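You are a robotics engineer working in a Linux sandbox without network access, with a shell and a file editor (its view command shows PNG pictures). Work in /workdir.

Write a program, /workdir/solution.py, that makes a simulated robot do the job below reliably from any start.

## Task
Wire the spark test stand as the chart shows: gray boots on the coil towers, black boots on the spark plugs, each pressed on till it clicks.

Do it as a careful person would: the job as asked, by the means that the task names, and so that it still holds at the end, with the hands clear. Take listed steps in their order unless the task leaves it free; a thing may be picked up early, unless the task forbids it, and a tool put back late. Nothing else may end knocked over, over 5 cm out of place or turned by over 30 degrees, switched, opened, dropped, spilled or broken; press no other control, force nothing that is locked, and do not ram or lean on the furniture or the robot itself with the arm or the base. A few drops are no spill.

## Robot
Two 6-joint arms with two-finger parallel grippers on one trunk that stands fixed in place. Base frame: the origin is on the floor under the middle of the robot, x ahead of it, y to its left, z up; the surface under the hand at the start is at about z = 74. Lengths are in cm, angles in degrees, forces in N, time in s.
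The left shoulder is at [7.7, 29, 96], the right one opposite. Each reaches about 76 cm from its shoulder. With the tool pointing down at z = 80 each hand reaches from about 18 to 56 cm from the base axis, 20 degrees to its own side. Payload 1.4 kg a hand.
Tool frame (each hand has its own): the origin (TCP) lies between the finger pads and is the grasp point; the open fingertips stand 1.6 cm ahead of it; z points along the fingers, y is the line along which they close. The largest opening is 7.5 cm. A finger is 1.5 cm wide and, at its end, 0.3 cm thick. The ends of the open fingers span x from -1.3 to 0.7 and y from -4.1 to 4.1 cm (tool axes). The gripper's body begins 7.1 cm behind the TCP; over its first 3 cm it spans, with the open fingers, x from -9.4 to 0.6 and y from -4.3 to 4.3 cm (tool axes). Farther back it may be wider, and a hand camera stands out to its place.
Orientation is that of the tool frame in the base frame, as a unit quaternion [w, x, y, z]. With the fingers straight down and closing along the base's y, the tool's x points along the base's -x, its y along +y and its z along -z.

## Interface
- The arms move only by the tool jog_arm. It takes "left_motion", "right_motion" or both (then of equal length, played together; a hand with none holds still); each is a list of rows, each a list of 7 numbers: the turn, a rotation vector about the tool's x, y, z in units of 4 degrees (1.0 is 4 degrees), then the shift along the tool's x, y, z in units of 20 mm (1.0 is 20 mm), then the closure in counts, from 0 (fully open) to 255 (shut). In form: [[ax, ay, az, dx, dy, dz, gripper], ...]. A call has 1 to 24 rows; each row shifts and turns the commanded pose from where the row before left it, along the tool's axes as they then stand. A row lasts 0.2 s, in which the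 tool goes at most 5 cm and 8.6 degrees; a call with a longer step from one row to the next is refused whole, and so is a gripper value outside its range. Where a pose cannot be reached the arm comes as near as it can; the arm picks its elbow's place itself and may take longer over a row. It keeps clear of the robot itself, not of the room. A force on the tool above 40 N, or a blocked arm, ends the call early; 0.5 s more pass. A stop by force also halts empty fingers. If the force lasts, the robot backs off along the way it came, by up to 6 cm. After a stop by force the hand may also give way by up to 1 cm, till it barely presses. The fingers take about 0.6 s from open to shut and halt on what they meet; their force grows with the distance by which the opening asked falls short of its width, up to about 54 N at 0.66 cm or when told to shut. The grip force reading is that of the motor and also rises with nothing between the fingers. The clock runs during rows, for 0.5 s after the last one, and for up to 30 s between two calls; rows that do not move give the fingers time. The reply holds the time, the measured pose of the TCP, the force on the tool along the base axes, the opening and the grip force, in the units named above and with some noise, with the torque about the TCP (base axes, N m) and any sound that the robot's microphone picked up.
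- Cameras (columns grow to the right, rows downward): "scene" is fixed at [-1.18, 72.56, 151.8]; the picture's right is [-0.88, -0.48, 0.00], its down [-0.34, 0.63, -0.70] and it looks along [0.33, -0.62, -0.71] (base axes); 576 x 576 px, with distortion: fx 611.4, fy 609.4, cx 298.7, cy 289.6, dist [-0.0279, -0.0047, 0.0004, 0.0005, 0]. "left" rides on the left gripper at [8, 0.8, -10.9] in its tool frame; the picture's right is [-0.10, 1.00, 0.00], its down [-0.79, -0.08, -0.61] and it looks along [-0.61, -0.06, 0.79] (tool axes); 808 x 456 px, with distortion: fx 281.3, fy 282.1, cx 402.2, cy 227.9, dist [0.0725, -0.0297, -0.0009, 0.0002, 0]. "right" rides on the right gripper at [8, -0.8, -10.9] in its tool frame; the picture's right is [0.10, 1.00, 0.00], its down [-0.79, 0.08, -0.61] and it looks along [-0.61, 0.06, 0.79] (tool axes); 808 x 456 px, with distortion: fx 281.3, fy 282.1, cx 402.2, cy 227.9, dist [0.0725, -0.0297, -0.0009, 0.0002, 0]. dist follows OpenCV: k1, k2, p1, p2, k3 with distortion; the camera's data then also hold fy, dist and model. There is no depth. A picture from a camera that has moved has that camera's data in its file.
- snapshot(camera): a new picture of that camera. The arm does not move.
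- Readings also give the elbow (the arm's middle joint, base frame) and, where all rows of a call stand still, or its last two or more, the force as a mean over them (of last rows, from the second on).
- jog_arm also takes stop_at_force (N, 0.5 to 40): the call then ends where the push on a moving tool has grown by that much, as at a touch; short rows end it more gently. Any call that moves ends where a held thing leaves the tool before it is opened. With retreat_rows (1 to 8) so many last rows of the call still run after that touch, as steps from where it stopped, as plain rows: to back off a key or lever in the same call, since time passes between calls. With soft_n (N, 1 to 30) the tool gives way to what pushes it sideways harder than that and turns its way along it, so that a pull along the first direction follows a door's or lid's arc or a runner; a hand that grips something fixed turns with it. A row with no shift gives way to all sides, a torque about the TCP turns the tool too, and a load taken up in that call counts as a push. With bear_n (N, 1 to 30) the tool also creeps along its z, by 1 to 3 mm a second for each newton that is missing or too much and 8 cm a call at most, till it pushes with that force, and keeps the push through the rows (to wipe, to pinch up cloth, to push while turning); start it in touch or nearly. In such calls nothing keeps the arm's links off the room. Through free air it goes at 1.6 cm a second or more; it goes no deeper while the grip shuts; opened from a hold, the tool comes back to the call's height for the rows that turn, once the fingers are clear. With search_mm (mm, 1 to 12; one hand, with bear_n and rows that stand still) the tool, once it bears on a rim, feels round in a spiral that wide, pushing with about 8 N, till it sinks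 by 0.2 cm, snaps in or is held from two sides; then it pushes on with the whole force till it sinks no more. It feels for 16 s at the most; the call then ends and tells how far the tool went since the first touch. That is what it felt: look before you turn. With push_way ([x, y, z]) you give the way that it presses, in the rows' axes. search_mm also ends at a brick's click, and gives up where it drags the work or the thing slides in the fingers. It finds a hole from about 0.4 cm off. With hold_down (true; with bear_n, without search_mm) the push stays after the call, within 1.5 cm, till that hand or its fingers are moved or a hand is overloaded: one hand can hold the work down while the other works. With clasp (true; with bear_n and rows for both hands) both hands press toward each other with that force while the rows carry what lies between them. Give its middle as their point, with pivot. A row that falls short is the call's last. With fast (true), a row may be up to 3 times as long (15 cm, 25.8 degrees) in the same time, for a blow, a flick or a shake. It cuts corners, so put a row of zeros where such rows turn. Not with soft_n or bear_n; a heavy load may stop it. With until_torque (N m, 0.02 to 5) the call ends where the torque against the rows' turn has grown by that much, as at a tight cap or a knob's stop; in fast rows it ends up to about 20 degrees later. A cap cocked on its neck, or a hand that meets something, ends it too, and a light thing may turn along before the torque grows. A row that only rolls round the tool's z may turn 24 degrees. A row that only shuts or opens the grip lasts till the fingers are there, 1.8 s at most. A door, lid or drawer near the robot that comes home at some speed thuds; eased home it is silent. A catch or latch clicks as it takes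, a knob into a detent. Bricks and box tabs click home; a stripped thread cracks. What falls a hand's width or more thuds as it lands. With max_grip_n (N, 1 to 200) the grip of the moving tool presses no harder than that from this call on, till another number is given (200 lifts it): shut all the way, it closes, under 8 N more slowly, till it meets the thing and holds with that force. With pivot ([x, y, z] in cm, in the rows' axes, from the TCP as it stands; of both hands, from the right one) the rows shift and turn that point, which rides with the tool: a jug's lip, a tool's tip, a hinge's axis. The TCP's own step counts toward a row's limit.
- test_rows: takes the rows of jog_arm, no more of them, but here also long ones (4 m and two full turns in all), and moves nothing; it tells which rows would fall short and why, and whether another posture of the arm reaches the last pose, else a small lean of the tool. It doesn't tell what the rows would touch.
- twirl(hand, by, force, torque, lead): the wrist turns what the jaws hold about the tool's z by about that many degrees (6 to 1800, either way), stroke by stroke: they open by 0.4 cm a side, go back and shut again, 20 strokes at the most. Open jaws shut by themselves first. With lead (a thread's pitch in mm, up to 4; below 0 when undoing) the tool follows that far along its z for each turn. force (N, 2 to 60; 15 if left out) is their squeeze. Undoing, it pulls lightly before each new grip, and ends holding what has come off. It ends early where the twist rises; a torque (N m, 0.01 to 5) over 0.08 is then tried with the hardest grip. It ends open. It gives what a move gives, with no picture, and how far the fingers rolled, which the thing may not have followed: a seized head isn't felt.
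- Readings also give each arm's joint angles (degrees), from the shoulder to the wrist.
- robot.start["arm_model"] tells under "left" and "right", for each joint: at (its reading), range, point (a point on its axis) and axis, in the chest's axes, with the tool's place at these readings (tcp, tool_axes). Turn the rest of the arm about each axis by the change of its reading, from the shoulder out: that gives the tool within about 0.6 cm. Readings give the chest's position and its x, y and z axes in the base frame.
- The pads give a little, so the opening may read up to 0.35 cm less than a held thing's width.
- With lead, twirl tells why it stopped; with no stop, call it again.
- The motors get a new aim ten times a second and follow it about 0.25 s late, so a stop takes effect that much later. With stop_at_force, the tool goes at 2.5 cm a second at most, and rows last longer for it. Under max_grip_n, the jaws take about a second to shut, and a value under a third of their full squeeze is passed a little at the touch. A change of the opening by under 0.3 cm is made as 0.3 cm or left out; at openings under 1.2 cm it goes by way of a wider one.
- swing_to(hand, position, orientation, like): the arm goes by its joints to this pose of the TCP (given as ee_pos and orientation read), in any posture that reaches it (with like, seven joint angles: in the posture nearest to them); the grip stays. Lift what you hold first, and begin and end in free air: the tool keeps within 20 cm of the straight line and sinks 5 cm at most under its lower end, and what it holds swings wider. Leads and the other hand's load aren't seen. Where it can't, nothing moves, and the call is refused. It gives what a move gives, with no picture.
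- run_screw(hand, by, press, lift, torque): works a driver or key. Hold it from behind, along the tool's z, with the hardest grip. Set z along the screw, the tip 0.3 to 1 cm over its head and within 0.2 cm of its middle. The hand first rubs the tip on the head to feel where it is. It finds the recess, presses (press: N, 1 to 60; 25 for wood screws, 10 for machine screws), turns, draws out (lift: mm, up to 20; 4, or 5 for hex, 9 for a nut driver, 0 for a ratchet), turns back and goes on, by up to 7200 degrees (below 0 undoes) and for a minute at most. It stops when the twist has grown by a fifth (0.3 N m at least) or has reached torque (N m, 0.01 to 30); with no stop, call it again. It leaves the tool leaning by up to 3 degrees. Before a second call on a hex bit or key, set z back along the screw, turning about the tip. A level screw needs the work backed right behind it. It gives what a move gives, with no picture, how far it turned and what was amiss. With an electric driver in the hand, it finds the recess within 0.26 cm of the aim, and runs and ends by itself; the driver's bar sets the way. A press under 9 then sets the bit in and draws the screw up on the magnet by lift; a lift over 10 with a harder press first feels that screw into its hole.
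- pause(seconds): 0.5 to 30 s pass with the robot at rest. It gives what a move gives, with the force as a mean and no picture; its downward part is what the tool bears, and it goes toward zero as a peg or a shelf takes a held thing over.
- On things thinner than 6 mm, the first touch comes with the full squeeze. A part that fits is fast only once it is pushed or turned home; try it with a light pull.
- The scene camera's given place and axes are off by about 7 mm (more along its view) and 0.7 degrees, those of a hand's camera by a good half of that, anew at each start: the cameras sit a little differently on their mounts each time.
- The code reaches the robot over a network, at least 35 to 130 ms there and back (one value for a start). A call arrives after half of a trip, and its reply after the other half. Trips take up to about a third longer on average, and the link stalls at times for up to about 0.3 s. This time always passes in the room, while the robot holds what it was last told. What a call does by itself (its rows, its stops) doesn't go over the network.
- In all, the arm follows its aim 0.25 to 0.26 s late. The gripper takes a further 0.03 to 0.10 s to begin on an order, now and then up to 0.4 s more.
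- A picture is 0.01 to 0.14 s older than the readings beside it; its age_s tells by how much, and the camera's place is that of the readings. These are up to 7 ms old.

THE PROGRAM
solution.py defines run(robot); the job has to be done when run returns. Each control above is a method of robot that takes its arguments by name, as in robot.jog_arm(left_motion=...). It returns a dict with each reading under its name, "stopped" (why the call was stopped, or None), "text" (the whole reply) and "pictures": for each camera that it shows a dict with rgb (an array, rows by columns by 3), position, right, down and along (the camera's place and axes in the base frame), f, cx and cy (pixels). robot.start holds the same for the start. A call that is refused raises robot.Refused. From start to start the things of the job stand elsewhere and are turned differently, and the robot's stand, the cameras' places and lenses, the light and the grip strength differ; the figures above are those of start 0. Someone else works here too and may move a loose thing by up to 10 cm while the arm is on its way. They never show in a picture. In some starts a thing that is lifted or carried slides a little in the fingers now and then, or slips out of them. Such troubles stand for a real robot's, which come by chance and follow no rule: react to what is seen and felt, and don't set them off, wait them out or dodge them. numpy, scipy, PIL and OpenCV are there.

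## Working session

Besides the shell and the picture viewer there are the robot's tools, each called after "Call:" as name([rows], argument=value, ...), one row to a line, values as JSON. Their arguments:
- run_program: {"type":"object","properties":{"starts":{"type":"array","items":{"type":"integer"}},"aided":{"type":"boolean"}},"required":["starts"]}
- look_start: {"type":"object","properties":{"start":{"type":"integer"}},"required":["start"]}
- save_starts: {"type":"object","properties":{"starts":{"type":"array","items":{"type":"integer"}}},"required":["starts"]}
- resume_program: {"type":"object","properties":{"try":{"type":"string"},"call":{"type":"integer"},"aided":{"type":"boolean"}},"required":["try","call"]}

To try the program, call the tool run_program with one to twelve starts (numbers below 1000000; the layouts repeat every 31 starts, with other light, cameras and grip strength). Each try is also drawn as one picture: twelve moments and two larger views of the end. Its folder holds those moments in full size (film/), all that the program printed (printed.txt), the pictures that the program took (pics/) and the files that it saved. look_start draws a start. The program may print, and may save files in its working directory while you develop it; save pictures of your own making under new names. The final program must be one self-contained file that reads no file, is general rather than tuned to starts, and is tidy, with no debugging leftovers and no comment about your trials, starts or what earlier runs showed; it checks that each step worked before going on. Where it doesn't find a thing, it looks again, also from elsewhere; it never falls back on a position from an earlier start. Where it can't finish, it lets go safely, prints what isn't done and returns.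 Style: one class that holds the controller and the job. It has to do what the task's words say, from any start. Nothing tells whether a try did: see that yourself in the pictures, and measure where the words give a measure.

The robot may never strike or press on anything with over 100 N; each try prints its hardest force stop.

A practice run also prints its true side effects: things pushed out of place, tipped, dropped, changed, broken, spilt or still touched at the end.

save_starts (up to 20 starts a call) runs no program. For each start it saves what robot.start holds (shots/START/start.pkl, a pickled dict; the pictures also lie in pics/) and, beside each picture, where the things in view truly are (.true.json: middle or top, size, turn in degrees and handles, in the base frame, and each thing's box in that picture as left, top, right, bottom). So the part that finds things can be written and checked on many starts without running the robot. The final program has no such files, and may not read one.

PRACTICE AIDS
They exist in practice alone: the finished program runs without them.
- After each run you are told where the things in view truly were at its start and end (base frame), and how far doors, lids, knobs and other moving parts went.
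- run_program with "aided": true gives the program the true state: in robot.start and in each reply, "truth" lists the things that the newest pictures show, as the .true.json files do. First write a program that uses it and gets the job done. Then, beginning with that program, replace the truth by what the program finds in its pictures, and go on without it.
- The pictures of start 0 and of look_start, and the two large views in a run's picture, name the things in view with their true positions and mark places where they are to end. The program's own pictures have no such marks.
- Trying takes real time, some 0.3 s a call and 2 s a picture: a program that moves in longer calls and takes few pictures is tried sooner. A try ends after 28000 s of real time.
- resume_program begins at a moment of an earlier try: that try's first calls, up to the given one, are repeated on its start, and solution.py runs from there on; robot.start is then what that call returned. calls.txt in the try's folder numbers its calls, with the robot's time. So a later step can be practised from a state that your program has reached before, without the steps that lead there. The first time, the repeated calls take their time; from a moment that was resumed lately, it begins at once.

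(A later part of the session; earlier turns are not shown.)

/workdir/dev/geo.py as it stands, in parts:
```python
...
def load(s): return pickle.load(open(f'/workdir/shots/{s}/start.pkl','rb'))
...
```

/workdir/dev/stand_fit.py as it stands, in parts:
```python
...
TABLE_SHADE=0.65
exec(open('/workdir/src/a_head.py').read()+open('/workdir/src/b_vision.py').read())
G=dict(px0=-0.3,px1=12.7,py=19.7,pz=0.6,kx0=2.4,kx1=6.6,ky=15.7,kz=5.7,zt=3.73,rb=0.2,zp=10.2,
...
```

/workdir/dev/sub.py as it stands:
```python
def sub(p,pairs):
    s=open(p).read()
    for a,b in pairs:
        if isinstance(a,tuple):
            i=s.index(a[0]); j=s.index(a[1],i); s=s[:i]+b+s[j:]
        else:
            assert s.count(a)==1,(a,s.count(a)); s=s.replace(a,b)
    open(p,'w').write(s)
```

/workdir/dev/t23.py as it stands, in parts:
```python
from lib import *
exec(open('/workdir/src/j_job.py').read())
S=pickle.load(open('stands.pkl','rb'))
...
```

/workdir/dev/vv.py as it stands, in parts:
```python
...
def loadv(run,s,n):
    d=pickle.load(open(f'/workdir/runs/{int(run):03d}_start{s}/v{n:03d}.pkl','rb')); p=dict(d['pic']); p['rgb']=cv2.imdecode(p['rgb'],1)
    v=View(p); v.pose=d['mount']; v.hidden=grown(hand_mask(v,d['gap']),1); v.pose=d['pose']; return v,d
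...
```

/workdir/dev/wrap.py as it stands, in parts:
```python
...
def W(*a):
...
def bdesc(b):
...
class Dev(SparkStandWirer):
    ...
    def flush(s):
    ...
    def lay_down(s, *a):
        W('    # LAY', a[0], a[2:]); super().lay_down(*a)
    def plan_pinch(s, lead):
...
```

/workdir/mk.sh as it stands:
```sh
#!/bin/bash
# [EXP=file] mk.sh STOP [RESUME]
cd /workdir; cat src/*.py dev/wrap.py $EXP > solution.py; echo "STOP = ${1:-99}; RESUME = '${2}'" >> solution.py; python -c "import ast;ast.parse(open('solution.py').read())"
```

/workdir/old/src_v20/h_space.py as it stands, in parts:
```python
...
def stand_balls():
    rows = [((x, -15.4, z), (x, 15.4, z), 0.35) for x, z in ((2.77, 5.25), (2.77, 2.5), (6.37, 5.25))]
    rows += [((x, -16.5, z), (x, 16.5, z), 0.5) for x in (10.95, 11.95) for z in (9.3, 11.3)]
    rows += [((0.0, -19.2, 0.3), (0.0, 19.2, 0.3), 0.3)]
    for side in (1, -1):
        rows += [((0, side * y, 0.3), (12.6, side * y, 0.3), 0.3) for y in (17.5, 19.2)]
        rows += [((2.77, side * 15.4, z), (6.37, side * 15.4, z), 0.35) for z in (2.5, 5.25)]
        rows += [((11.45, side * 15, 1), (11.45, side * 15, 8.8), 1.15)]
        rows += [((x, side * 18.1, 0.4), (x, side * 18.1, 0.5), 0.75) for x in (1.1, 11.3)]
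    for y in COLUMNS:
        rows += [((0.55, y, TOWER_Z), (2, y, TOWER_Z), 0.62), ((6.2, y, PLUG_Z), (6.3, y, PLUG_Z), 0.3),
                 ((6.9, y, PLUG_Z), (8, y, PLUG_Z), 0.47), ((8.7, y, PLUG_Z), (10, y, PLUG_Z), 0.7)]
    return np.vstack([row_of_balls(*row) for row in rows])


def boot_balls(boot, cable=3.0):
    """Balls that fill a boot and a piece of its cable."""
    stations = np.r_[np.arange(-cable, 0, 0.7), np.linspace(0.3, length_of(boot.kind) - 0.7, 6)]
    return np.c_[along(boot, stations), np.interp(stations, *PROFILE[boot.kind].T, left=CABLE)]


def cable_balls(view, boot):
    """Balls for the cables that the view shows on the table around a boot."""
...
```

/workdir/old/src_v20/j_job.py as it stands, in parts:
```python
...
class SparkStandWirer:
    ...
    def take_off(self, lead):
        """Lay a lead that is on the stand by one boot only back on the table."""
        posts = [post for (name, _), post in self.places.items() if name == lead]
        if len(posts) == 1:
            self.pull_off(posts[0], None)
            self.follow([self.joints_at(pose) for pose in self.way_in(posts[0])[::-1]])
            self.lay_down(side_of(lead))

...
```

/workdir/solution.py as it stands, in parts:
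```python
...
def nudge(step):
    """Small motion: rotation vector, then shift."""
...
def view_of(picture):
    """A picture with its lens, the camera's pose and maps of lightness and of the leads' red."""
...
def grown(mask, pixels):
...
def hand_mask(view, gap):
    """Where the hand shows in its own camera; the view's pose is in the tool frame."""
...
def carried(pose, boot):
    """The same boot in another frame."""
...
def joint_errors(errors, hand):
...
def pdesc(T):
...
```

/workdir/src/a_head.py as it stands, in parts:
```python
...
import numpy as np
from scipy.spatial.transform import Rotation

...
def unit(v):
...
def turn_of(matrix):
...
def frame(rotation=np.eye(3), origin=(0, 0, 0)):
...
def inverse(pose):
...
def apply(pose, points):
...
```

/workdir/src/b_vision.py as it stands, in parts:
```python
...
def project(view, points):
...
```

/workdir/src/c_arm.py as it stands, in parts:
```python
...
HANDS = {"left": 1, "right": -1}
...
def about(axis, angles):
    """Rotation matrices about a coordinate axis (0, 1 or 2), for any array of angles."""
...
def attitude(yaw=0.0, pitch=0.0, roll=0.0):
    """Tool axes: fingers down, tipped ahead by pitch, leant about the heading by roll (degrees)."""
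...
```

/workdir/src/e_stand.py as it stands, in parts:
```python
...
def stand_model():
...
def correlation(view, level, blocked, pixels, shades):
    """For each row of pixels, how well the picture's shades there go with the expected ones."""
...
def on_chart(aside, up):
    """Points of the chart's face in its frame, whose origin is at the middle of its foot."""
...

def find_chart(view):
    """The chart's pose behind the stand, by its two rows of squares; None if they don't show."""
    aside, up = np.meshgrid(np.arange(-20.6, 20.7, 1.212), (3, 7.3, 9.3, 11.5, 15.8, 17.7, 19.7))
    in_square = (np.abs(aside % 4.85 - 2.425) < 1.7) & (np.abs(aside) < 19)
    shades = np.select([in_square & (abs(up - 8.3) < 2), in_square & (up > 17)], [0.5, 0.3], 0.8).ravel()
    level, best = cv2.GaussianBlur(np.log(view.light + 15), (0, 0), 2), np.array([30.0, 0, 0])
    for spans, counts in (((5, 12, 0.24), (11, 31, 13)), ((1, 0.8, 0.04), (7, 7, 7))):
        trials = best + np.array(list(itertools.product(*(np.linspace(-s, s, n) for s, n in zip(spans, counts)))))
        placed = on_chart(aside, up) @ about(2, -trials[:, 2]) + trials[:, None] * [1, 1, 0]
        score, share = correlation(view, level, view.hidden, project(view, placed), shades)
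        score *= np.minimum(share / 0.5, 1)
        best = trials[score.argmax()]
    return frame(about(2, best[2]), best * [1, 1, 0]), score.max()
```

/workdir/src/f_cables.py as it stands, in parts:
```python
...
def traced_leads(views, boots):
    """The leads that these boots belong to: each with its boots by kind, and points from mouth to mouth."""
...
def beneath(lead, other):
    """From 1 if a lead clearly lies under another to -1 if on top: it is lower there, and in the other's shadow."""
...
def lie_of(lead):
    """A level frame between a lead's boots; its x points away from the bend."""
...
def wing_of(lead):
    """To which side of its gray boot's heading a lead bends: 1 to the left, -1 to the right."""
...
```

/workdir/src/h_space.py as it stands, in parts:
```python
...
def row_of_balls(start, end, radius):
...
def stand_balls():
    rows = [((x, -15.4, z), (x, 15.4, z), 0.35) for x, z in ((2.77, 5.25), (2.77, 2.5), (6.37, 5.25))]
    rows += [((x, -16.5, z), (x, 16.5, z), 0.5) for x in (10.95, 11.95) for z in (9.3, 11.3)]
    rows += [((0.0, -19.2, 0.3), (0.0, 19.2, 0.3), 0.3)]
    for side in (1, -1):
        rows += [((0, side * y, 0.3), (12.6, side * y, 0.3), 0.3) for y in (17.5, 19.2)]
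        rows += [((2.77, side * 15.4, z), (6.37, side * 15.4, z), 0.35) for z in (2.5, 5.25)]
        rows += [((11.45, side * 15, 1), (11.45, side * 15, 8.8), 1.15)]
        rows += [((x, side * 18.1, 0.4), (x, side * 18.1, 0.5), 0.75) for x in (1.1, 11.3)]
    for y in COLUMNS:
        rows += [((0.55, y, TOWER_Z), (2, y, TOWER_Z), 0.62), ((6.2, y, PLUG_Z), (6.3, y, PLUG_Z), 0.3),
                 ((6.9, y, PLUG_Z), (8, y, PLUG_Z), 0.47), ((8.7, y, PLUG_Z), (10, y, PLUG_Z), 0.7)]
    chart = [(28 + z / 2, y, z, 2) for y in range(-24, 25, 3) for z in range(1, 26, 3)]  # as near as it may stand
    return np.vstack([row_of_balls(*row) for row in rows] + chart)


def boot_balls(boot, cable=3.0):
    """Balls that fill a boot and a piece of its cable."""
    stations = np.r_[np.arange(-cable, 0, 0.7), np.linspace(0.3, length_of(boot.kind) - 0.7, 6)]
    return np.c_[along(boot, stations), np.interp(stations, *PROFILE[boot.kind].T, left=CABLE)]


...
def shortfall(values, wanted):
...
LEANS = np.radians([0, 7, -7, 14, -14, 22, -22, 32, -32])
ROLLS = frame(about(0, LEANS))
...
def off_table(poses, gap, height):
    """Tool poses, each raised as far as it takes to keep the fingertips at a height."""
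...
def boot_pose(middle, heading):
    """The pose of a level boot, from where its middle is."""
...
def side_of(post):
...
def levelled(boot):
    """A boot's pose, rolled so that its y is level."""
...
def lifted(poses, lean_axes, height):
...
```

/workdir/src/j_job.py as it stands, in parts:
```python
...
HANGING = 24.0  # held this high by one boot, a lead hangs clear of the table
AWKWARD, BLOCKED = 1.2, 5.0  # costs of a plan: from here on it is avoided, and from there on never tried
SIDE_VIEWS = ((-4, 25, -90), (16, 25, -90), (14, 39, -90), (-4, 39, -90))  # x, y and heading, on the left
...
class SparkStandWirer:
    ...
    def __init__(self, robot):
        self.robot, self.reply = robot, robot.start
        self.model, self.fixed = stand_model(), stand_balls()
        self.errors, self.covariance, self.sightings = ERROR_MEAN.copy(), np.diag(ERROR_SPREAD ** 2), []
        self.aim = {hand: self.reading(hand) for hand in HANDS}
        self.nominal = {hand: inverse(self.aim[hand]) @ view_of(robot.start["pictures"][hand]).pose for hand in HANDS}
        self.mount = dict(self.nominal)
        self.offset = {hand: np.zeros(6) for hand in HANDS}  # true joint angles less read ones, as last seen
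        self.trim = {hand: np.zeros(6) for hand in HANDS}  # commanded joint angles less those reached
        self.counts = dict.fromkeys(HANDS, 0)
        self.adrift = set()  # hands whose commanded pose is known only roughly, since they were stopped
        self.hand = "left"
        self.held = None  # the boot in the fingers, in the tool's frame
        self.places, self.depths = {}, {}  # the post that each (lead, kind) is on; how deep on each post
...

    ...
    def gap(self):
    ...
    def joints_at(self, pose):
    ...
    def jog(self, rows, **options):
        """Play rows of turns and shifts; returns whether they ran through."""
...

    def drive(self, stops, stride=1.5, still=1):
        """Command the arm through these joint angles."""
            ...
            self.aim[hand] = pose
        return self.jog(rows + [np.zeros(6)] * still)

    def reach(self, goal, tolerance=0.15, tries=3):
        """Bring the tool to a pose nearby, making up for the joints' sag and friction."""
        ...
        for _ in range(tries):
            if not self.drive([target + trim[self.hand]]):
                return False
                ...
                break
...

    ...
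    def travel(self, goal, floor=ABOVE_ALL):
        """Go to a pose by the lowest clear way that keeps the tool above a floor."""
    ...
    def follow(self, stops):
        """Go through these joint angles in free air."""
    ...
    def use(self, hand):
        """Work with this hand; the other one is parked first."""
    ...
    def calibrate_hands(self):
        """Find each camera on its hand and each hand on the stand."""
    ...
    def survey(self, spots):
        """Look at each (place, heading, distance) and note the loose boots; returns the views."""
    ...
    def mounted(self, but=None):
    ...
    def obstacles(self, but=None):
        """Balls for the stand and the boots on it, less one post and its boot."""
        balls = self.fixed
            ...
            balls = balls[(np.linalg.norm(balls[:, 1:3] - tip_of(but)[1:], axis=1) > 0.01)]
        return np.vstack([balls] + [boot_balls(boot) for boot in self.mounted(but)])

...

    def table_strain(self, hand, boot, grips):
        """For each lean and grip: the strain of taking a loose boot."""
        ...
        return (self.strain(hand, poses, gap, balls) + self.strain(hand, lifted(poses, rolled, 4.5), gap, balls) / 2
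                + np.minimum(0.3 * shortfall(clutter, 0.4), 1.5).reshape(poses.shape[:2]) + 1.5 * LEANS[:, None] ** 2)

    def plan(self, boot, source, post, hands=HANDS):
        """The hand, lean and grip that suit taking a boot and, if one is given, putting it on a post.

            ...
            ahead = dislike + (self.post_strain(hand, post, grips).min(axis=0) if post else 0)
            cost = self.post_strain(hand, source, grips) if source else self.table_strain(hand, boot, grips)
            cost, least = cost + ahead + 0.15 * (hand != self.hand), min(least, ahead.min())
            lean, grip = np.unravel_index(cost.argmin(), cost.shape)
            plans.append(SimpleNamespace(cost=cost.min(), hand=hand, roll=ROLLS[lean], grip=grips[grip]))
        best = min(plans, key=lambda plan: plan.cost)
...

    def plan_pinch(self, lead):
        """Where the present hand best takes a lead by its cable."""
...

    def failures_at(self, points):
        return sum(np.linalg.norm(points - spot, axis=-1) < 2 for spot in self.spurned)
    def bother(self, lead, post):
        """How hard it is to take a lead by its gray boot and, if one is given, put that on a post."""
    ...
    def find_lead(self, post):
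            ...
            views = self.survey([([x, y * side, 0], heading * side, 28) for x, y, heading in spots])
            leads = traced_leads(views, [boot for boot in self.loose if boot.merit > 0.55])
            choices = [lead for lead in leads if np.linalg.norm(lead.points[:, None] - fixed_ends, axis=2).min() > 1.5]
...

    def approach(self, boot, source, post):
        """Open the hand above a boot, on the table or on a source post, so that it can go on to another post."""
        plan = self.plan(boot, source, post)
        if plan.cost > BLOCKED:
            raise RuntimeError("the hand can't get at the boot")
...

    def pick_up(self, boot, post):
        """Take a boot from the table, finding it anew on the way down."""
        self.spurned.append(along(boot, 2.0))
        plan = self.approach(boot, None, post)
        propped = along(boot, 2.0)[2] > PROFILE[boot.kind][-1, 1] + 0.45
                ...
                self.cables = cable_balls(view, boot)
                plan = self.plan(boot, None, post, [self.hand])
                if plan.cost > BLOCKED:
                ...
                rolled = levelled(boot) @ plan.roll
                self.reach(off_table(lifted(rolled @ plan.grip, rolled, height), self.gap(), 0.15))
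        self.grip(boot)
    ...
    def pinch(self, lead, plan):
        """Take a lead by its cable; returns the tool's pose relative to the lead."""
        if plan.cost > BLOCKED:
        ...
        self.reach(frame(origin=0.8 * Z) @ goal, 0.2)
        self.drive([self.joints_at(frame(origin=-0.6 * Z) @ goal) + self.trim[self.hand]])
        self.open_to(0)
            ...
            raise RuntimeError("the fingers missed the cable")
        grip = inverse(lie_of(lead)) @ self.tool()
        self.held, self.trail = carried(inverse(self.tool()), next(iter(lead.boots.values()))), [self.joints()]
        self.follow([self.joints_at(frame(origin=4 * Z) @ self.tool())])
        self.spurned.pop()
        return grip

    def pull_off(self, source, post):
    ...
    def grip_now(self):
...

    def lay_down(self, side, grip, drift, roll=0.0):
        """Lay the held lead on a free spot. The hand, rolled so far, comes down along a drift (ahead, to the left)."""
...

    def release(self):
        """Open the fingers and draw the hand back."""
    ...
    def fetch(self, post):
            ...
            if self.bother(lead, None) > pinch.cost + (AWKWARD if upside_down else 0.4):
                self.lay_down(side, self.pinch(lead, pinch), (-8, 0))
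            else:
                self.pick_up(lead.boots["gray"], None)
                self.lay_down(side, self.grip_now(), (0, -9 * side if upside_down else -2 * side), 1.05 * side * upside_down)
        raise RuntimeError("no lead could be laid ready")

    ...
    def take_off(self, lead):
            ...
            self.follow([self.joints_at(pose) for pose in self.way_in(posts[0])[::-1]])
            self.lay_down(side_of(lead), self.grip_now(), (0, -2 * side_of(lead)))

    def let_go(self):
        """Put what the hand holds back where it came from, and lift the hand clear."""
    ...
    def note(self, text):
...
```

View /workdir/dev/z.png

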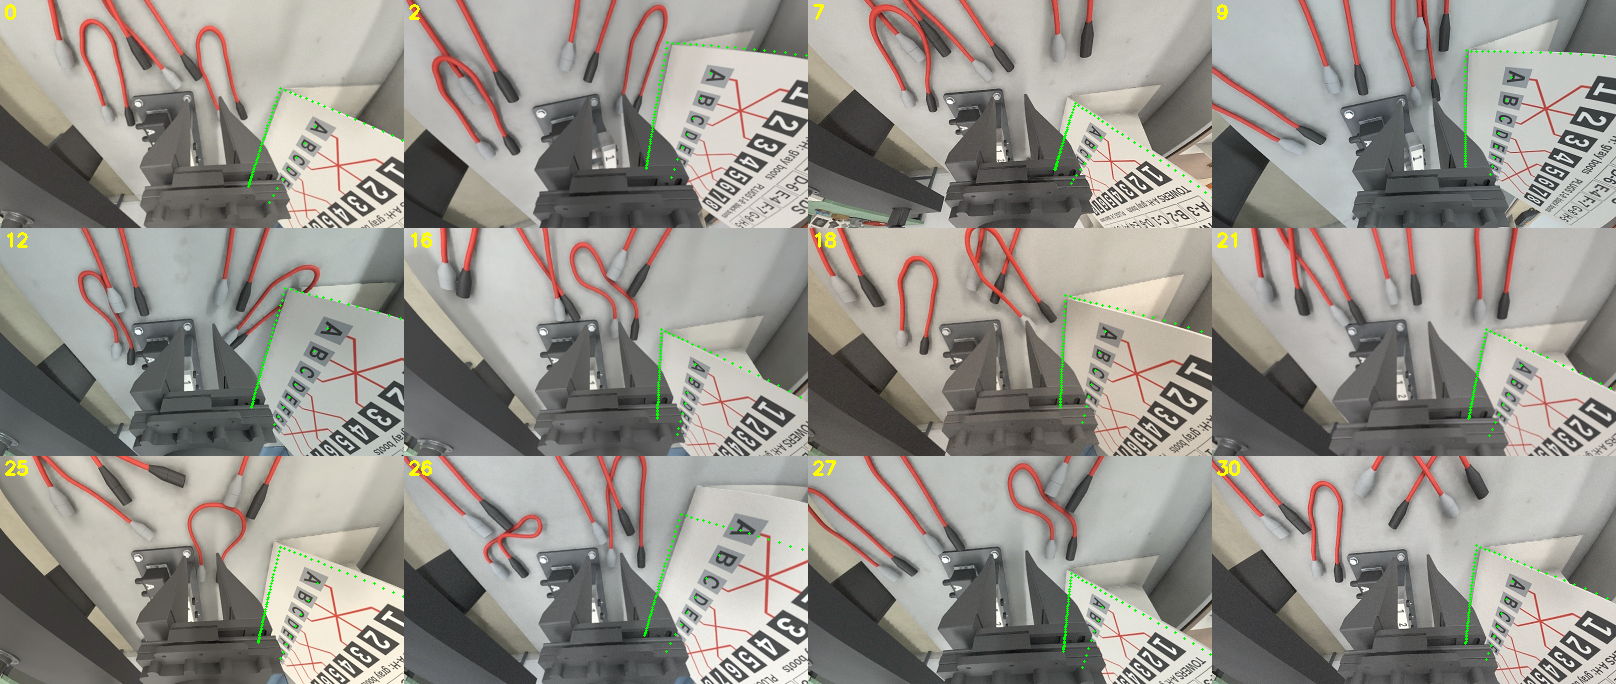

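```bash
cd /workdir; python - <<'E'
import sys; sys.path.insert(0,'dev')
from sub import sub
s=open('src/e_stand.py').read(); s=s[:s.index('def find_chart')]+'''def find_chart(views):
    """The chart's pose behind the stand, by its two rows of squares, and how well they match."""
    aside, up = np.meshgrid(np.arange(-20.6, 20.7, 1.212), (3, 7.3, 9.3, 11.5, 15.8, 17.7, 19.7))
    in_square = (np.abs(aside % 4.85 - 2.425) < 1.7) & (np.abs(aside) < 19)
    shades = np.select([in_square & (abs(up - 8.3) < 2), in_square & (up > 17)], [0.5, 0.3], 0.8).ravel()
    levels, best = [cv2.GaussianBlur(np.log(view.light + 15), (0, 0), 2) for view in views], np.array([30.0, 0, 0])
    for spans, counts in (((5, 12, 0.2), (11, 31, 11)), ((1.5, 5.6, 0.04), (9, 37, 7))):
        trials = best + np.array(list(itertools.product(*(np.linspace(-s, s, n) for s, n in zip(spans, counts)))))
        placed = on_chart(aside, up) @ about(2, -trials[:, 2]) + trials[:, None] * [1, 1, 0]
        scores, shares = np.stack([correlation(view, level, view.hidden, project(view, placed), shades)
                                   for view, level in zip(views, levels)], axis=1)
        match = (scores * shares).sum(axis=0) / np.maximum(shares.sum(axis=0), 0.5)
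        best = trials[match.argmax()]
    return frame(about(2, best[2]), best * [1, 1, 0]), match.max()
'''
open('src/e_stand.py','w').write(s)
E
cd dev; cat > t43.py <<'E'
from vv import *
for run,s,A in [(19,s,(5,9)) for s in (0,2,7,9,12,16,18,21,25,26,27,30)]+[(22,1,(5,14)),(22,3,(5,14)),(22,5,(5,14))]:
    out=[]
    for n in A:
      for ks in (range(4),(1,2)):
        V=[loadv(run,s,n+k)[0] for k in ks]; t=time.time(); T,sc=find_chart(V); out.append(f"{T[:2,3]} {np.degrees(turn_of(T[:3,:3])[2]):.0f} s{sc:.2f}")
    print(s,*out,round(time.time()-t,1),sep=' | ')
E
python t43.py
```

```text
0 | [30.  -3.2] -3 s0.90 | [30.  -3.2] -3 s0.94 | [31.25 -2.22] -3 s0.80 | [31.75 -1.47] -1 s0.83 | 0.3
2 | [27.38  5.6 ] 0 s0.87 | [27.   5.6] 0 s0.91 | [28.   5.6] -1 s0.81 | [28.12  6.04] 0 s0.84 | 0.3
7 | [28.   -5.11] 4 s0.85 | [29.62 -7.38] 2 s0.90 | [28.  -5.6] 2 s0.89 | [28.  -5.6] 2 s0.90 | 0.3
9 | [28.38  5.29] 8 s0.89 | [28.75  4.67] 8 s0.91 | [28.5   4.84] 7 s0.90 | [28.38  4.8 ] 7 s0.93 | 0.3
12 | [29.62  2.71] -2 s0.91 | [29.62  2.71] -2 s0.93 | [29.62  2.58] -3 s0.83 | [29.62  2.89] -2 s0.92 | 0.3
16 | [29.   -6.09] 7 s0.90 | [28.62 -5.78] 5 s0.94 | [30.75 -4.67] 7 s0.81 | [29.62  5.6 ] 8 s0.79 | 0.3
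18 | [28.    1.91] 7 s0.85 | [28.    1.91] 5 s0.92 | [30.    2.89] 7 s0.78 | [29.38  2.71] 10 s0.85 | 0.3
21 | [31.  -6.4] 2 s0.91 | [31.   -6.09] 2 s0.91 | [33.   -5.29] 4 s0.81 | [33.   -5.29] 5 s0.83 | 0.3
25 | [30.   -1.91] 5 s0.87 | [30.5  -2.44] 5 s0.87 | [31.62 -1.6 ] 3 s0.70 | [32.   -1.11] 6 s0.82 | 0.3
26 | [27.38  8.18] -5 s0.90 | [27.75  7.87] -5 s0.90 | [27.5   7.56] -6 s0.88 | [28.62  8.67] -4 s0.60 | 0.3
27 | [28.62 -8.49] 5 s0.88 | [ 30.62 -10.89] 5 s0.70 | [31. -8.] 7 s0.78 | [31.38 -7.38] 8 s0.84 | 0.3
30 | [29.   -2.71] 3 s0.90 | [29.  -2.4] 3 s0.92 | [30.12 -2.27] 3 s0.79 | [31.   -1.29] 5 s0.84 | 0.3
1 | [27.62  4.31] 5 s0.88 | [27.62  4.62] 3 s0.90 | [28.  4.] 2 s0.90 | [28.    4.31] 2 s0.93 | 0.3
3 | [30.62  8.62] -1 s0.90 | [30.38 -0.93] -1 s0.87 | [30.62  8.18] -3 s0.88 | [31.   8.8] -2 s0.82 | 0.3
5 | [29.    2.71] -4 s0.88 | [29.    2.71] -5 s0.92 | [30.62  3.38] -5 s0.84 | [29.    2.09] -5 s0.91 | 0.3
```

```bash
cd /workdir; python - <<'E'
import sys; sys.path.insert(0,'dev')
from sub import sub
sub('src/a_head.py',[("from scipy.spatial.transform","from scipy.spatial import KDTree\nfrom scipy.spatial.transform")])
sub('src/h_space.py',[(("    chart = [(28 + z","def boot_balls"),'''    return np.vstack([row_of_balls(*row) for row in rows])


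def chart_balls(pose):
    face = on_chart(*np.meshgrid(np.linspace(-19.5, 19.5, 14), np.arange(1.5, 30, 3))) + [1.5, 0, -1]
    centres = apply(pose, np.vstack([face, list(itertools.product((5, 8, 11, 14), (-19.5, 19.5), [0]))]))
    return np.c_[centres, np.full(len(centres), 2.0)]


''')])
sub('src/j_job.py',[
("self.model, self.fixed = stand_model(), stand_balls()","self.model, self.fixed, self.chart = stand_model(), stand_balls(), chart_balls(frame(origin=28 * X))"),
("    def drive(self, stops, stride=1.5, still=1):","    def drive(self, stops, stride=1.5, **options):"),
("return self.jog(rows + [np.zeros(6)] * still)","return self.jog(rows + [np.zeros(6)], **options)"),
("    def reach(self, goal, tolerance=0.15, tries=3):","    def reach(self, goal, tolerance=0.15, tries=3, **options):"),
("if not self.drive([target + trim[self.hand]]):","if not self.drive([target + trim[self.hand]], **options):"),
('"""Balls for the stand and the boots on it, less one post and its boot."""','"""Balls for the chart, the stand and the boots on it, less one post and its boot."""'),
("return np.vstack([balls] + [boot_balls(boot) for boot in self.mounted(but)])","return np.vstack([balls, self.chart] + [boot_balls(boot) for boot in self.mounted(but)])"),
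("    def table_strain(self, hand, boot, grips):","    def table_strain(self, hand, boot, grips, lean):"),
("+ np.minimum(0.3 * shortfall(clutter, 0.4), 1.5).reshape(poses.shape[:2]) + 1.5 * LEANS[:, None] ** 2)",
 "+ np.minimum(0.3 * shortfall(clutter, 0.4), 1.5).reshape(poses.shape[:2])\n                + (1.5 + 10 * abs(lean)) * (LEANS[:, None] - lean) ** 2)"),
("    def plan(self, boot, source, post, hands=HANDS):","    def plan(self, boot, source, post, hands=HANDS, lean=0.0):"),
("self.table_strain(hand, boot, grips)\n","self.table_strain(hand, boot, grips, lean)\n"),
("""            lean, grip = np.unravel_index(cost.argmin(), cost.shape)
            plans.append(SimpleNamespace(cost=cost.min(), hand=hand, roll=ROLLS[lean], grip=grips[grip]))""",
"""            roll, grip = np.unravel_index(cost.argmin(), cost.shape)
            plans.append(SimpleNamespace(cost=cost.min(), hand=hand, roll=ROLLS[roll], grip=grips[grip]))"""),
("    def failures_at(self, points):",'''    def crowding(self, outlines, leads):
        """For each set of points on the table: how near it comes to these leads, to fixed things or to the table's edge."""
        balls = self.obstacles()
        taken = KDTree(np.vstack([balls[balls[:, 2] < 5, :2]] + [lead.points[:, :2] for lead in leads]))
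        return (6 * shortfall(taken.query(outlines[..., :2])[0], 3).mean(axis=-1)
                + 6 * shortfall(outlines[..., 0].min(axis=-1) + 14, 4))

    def failures_at(self, points):'''),
("""            leads = traced_leads(views""","""            chart, match = find_chart(views)
            if match > 0.75:
                self.chart = chart_balls(chart)
            leads = traced_leads(views"""),
("    def approach(self, boot, source, post):","    def approach(self, boot, source, post, lean=0.0):"),
("        plan = self.plan(boot, source, post)\n        if plan.cost > BLOCKED","        plan = self.plan(boot, source, post, HANDS, lean)\n        if plan.cost > BLOCKED"),
("    def pick_up(self, boot, post):","    def pick_up(self, boot, post, lean=0.0):"),
("plan = self.approach(boot, None, post)","plan = self.approach(boot, None, post, lean)"),
("plan = self.plan(boot, None, post, [self.hand])","plan = self.plan(boot, None, post, [self.hand], lean)"),
("self.reach(off_table(lifted(rolled @ plan.grip, rolled, height), self.gap(), 0.15))","self.reach(off_table(lifted(rolled @ plan.grip, rolled, height), self.gap(), 0.15), stop_at_force=TOUCH)"),
('''"""Take a lead by its cable; returns the tool's pose relative to the lead."""''','''"""Take a lead by its cable and lift that a little."""'''),
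("self.drive([self.joints_at(frame(origin=-0.6 * Z) @ goal) + self.trim[self.hand]])","self.drive([self.joints_at(frame(origin=-0.5 * Z) @ goal) + self.trim[self.hand]], stop_at_force=TOUCH / 2)"),
("        grip = inverse(lie_of(lead)) @ self.tool()\n",""),
("""        self.follow([self.joints_at(frame(origin=4 * Z) @ self.tool())])
        self.spurned.pop()
        return grip
""",'''        self.follow([self.joints_at(frame(origin=2.5 * Z) @ self.tool())])
        self.spurned.pop()

    def tow(self, lead, plan):
        """Drag a lead along the table by its cable, to where its gray boot is easier to take."""
        self.pinch(lead, plan)
        tool, lie = self.tool(), levelled(lead.boots["gray"]) if "gray" in lead.boots else lie_of(lead)
        options = np.array(list(itertools.product(range(-18, 13, 2), range(-20, 21, 2), np.radians([0, 15, -15, 30, -30]))))
        options = options[np.hypot(options[:, 0], options[:, 1]) > 5]
        shifts = options * [1, 1, 0]
        moves = np.array([frame(about(2, part * options[:, 2]), tool[:3, 3] + part * shifts) @ frame(origin=-tool[:3, 3])
                          for part in (0.3, 0.65, 1)])
        outlines = lead.points[::4] @ np.swapaxes(moves[..., :3, :3], -1, -2) + moves[..., None, :3, 3]
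        balls, retaken = self.obstacles(), moves[-1] @ lie @ frame(attitude(0, 15), [2.3, 0, 1])
        cost = (self.strain(self.hand, moves[1:] @ tool, 0.6, balls, 1.5).sum(axis=0)
                + np.minimum(self.strain(self.hand, retaken, 3.2, balls, 2.5), 4)
                + self.crowding(outlines, []).mean(axis=0) + self.crowding(outlines[-1], self.lying)
                + (1 + unit(shifts) @ lie[:3, 0]) + 0.02 * np.linalg.norm(shifts, axis=1) + 0.2 * abs(options[:, 2]))
        way = moves[:, cost.argmin()] @ tool
        self.follow([self.joints_at(pose) for pose in (*way, frame(origin=-1.5 * Z) @ way[-1])])
        self.release()
'''),
(("    def lay_down(self","    def release"),'''    def lay_down(self, side, roll=0.0):
        """Lay the held lead on a free spot; rolled far enough, it comes to lie on its other side."""
        spots = np.array(list(itertools.product(range(-7, 18, 2), side * np.arange(22, 39, 4), -side * np.radians([90, 70, 110, 45]))))
        poses, grip = boot_pose(np.c_[spots[:, :2], np.full(len(spots), 3 if roll else 1.6)], spots[:, 2]), self.grip_now()
        outline = np.array([(x, y * side, 0, 1) for x in range(-16, 6, 2) for y in (-2, 1.5, 5)])
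        low = poses @ frame(about(0, roll)) @ grip
        high = frame(origin=(HANGING - 3 - grip[2, 3] / 2) * Z + (11 if roll else 2) * side * poses[:, :3, 1]) @ low
        retaken = poses @ frame(attitude(0, 15), [2, 0, 1])
        strain = sum(self.strain(self.hand, ends, 3.2, self.obstacles(), 1.0) for ends in (low, high, retaken))
        best = (strain + self.crowding(outline @ np.swapaxes(poses, 1, 2), self.lying)
                + 0.01 * np.hypot(spots[:, 0] + 3, abs(spots[:, 1]) - 26)).argmin()
        self.travel(high[best], HANGING - 2)
        self.follow([self.joints_at(pose) for pose in (frame(origin=-7 * Z) @ high[best], low[best])])
        self.release()

'''),
("""                self.lay_down(side, self.pinch(lead, pinch), (-8, 0))
            else:
                self.pick_up(lead.boots["gray"], None)
                self.lay_down(side, self.grip_now(), (0, -9 * side if upside_down else -2 * side), 1.05 * side * upside_down)
""","""                self.tow(lead, pinch)
            else:
                self.pick_up(lead.boots["gray"], None, -0.35 * side * upside_down)
                self.lay_down(side, 1.3 * side * upside_down)
"""),
("self.lay_down(side_of(lead), self.grip_now(), (0, -2 * side_of(lead)))","self.lay_down(side_of(lead))"),
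("AWKWARD, BLOCKED =","TOUCH = 18.0  # the force at which a hand that comes down stops\nAWKWARD, BLOCKED ="),
])
sub('dev/wrap.py',[("W('    # LAY', a[0], a[2:])","W('    # LAY', a)")])
E
cat > dev/xd.py <<'E'
class Dev(Dev):
    def all_leads(s, side):
        s.use("left" if side > 0 else "right")
        views = s.survey([([x, y * side, 0], h * side, 28) for x, y, h in SIDE_VIEWS])
        chart, match = find_chart(views)
        if match > .75: s.chart = chart_balls(chart)
        L = traced_leads(views, [b for b in s.loose if b.merit > 0.55]); s.flush()
        pickle.dump(dict(best=None, lying=L, loose=s.loose, shots=list(range(s.shot - 3, s.shot + 1))), open(f'leads{s.shot:03d}.pkl', 'wb'))
        return L
    def run(s):
        s.calibrate_hands()
        for side, post in ((1, 'B'), (-1, 'G')):
          for rnd in range(3):
            s.op += 1; W(f'== op {s.op} side {side} look {s.shot + 1}')
            L = s.all_leads(side)
            B = [s.bother(l, post) for l in L]; N = [s.bother(l, None) for l in L]; U = [max(beneath(l, o) for o in L) for l in L]; Wg = ['gray' in l.boots and wing_of(l) * side for l in L]
            for l, b, n, u, w in zip(L, B, N, U, Wg): W(f"    # lead {bdesc(l.boots.get('gray') or l.boots['black'])} bother {b:.1f} {n:.1f} under {u:.1f} wing {w} apex {l.points[25]}")
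            if rnd == 2: break
            k = int(np.argmax([min(n, 4) * (n > 1) - 8 * (u > 0.2) + 2 * (w == -1) - n / 10 for n, u, w in zip(N, U, Wg)])); lead = L[k]; s.lying = [l for l in L if l is not lead]
            try:
                if N[k] < 1.2 + (Wg[k] == -1):
                    sd = -Wg[k] * side; W('    # FLIP', k, sd)
                    if sd != side: continue
                    s.pick_up(lead.boots['gray'], None, -.35 * sd); s.lay_down(side, 1.3 * sd)
                else:
                    W('    # TOW', k); s.tow(lead, s.plan_pinch(lead))
            except RuntimeError as e:
                s.note(str(e)); s.let_go()
E
sed -i 's/                    if sd != side: continue/                    if sd != side: break/' dev/xd.py; EXP=dev/xd.py ./mk.sh 99; cat dev/mock.py | head -50
```

```text
# offline smoke test: ideal arm, canned pictures
import pickle,sys,os,time
os.makedirs('/tmp/mock',exist_ok=True); os.chdir('/tmp/mock'); open('log.txt','w')
exec(open('/workdir/solution.py').read())
class R:
    class Refused(Exception): pass
    def __init__(s):
        s.start=pickle.load(open('/workdir/shots/0/start.pkl','rb')); s.r=dict(s.start)
    def jog_arm(s,**k):
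        for h in HANDS:
            if h+'_motion' in k:
                T=frame(Rotation.from_quat(np.roll(s.r[h+'_orientation'],-1)).as_matrix(),s.r[h+'_ee_pos'])
                for row in k[h+'_motion']:
                    assert np.linalg.norm(row[:3])*4<8.6 and np.linalg.norm(row[3:6])*2<5,row
                    T=T@nudge(np.array(row[:6])*np.repeat([np.radians(4),2],3))
                s.r=dict(s.r); s.r[h+'_orientation']=np.roll(Rotation.from_matrix(T[:3,:3]).as_quat(),1); s.r[h+'_ee_pos']=T[:3,3]; s.r[h+'_finger_gap']=max(7.5*(1-row[6]/255),1.8); s.r['stopped']=None; s.r['text']='t:'
        return s.r
    def snapshot(s,camera): return s.start
run(R())
```

```bash
cd /workdir; cat > dev/off.py <<'E'
# offline harness: ideal arm
import pickle,sys,os,time
os.makedirs('/tmp/mock',exist_ok=True); os.chdir('/tmp/mock'); open('log.txt','w')
exec(open('/workdir/solution.py').read())
def W(*a): print(*a)
class R:
    class Refused(Exception): pass
    def __init__(s):
        s.start=pickle.load(open('/workdir/shots/0/start.pkl','rb')); s.r=dict(s.start); s.n=0; s.truth=None
    def jog_arm(s,**k):
        for h in HANDS:
            if h+'_motion' in k:
                T=frame(Rotation.from_quat(np.roll(s.r[h+'_orientation'],-1)).as_matrix(),s.r[h+'_ee_pos'])
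                for row in k[h+'_motion']:
                    assert np.linalg.norm(row[:3])*4<8.6 and np.linalg.norm(row[3:6])*2<5,row
                    T=T@nudge(np.array(row[:6])*np.repeat([np.radians(4),2],3))
                s.r=dict(s.r); s.r[h+'_orientation']=np.roll(Rotation.from_matrix(T[:3,:3]).as_quat(),1); s.r[h+'_ee_pos']=T[:3,3]; s.r[h+'_finger_gap']=max(7.5*(1-row[6]/255),1.8); s.r['stopped']=None; s.r['text']='t:'
        return s.r
def loadv(run,s,n):
    d=pickle.load(open(f'/workdir/runs/{int(run):03d}_start{s}/v{n:03d}.pkl','rb')); p=dict(d['pic']); p['rgb']=cv2.imdecode(p['rgb'],1)
    v=view_of(p); v.rgb=p['rgb']; v.pose=d['mount']; v.hidden=grown(hand_mask(v,d['gap']),1); v.pose=d['pose']; return v,d
def state(run,s,n):
    "state at the leads file of look n"
    L=pickle.load(open(f'/workdir/runs/{run:03d}_start{s}/leads{n:03d}.pkl','rb')); V=[loadv(run,s,k) for k in L['shots']]; e=V[-1][1]
    d=Dev(R()); d.errors=e['errors']; d.hand=e['hand']; d.depths=e['depths']; d.loose=L['loose']; d.offset={h:joint_errors(d.errors,h).copy() for h in HANDS}
    d.chart=chart_balls(find_chart([v for v,_ in V])[0]); return d,[l for l in [L['best']]+L['lying'] if l]
E
cat > dev/t44.py <<'E'
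exec(open('/workdir/dev/off.py').read())
for s,n in ((1,8),(1,17),(12,8),(3,17),(5,8),(5,17),(9,12),(27,8),(16,19)):
    d,L=state(22,s,n)
    for l in L:
        b=d.bother.__func__; W=lambda *a:None
        N=d.bother(l,None)
        if N>1.2:
            d.lying=[]; p=d.plan_pinch(l); ends=[]
            d.pinch=lambda l,p:d.travel(frame(origin=2.5*Z)@p.pose); d.release=lambda:ends.append(d.tool()); t=time.time()
            d.tow(l,p); M=ends[0]@inverse(p.pose); g=l.boots.get('gray') or l.boots['black']
            print(s,bdesc(g),f'N {N:.1f} pinch {p.cost:.1f}',pdesc(p.pose),'->',pdesc(ends[0]),bdesc(carried(M,g)),f'{time.time()-t:.1f}s')
E
python dev/t44.py
```

```text
1 g[17.42 12.87  0.79] yaw-115 up1 m0.99 N 17.7 pinch 0.8 [20.68 25.2   1.87] y-124 l10 p-0 -> [12.68 41.2   2.87] y-94 l10 p-0 g[16.02 28.9   1.79] yaw-85 up1 m0.00 0.4s
1 g[15.6  19.53  0.99] yaw-78 up-0 m1.01 N 1.3 pinch 0.6 [12.66 34.67  1.66] y71 l0 p-0 -> [10.66 44.67  2.66] y71 l0 p0 g[13.6  29.53  1.99] yaw-78 up-0 m0.00 0.3s
1 g[ 15.38 -14.23   0.99] yaw114 up3 m1.03 N 10.5 pinch 0.7 [ 15.1  -26.79   1.66] y-108 l0 p-0 -> [ 11.1  -40.79   2.66] y-123 l0 p-0 g[ 14.62 -28.74   1.99] yaw99 up3 m0.00 0.3s
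1 g[ 21.13 -26.87   1.  ] yaw125 up2 m1.04 N 1.4 pinch 1.3 [ 26.43 -35.14   2.  ] y-52 l10 p36 -> [ 14.43 -47.14   3.  ] y-82 l10 p36 g[ 13.97 -37.33   2.  ] yaw95 up2 m0.00 0.2s
12 g[21.03 14.73  0.84] yaw-125 up4 m1.04 N 4.3 pinch 0.9 [30.97 26.48  1.8 ] y15 l0 p36 -> [22.97 44.48  2.8 ] y45 l0 p36 g[20.24 29.34  1.84] yaw-95 up4 m0.00 0.3s
3 g[ 32.27 -18.93   0.09] yaw110 up4 m1.04 N 13.5 pinch 1.1 [ 37.17 -34.36   2.  ] y-45 l10 p36 -> [ 35.17 -40.36   3.  ] y-45 l10 p36 g[ 30.27 -24.93   1.09] yaw110 up4 m0.00 0.3s
9 g[ 14.01 -22.25   0.86] yaw120 up3 m1.04 N 1.7 pinch 0.8 [ 22.63 -36.07   1.8 ] y-12 l0 p36 -> [ 14.63 -52.07   2.8 ] y-27 l-0 p36 g[  9.88 -36.49   1.86] yaw105 up3 m0.00 0.3s
9 b[ -8.9  -24.08   1.35] yaw88 up-13 m1.00 N 5.0 pinch 0.1 [ -8.26 -40.02   4.28] y106 l0 p-0 -> [ -8.26 -46.02   5.28] y91 l0 p0 b[ -4.75 -30.46   2.35] yaw73 up-13 m0.00 0.1s
```

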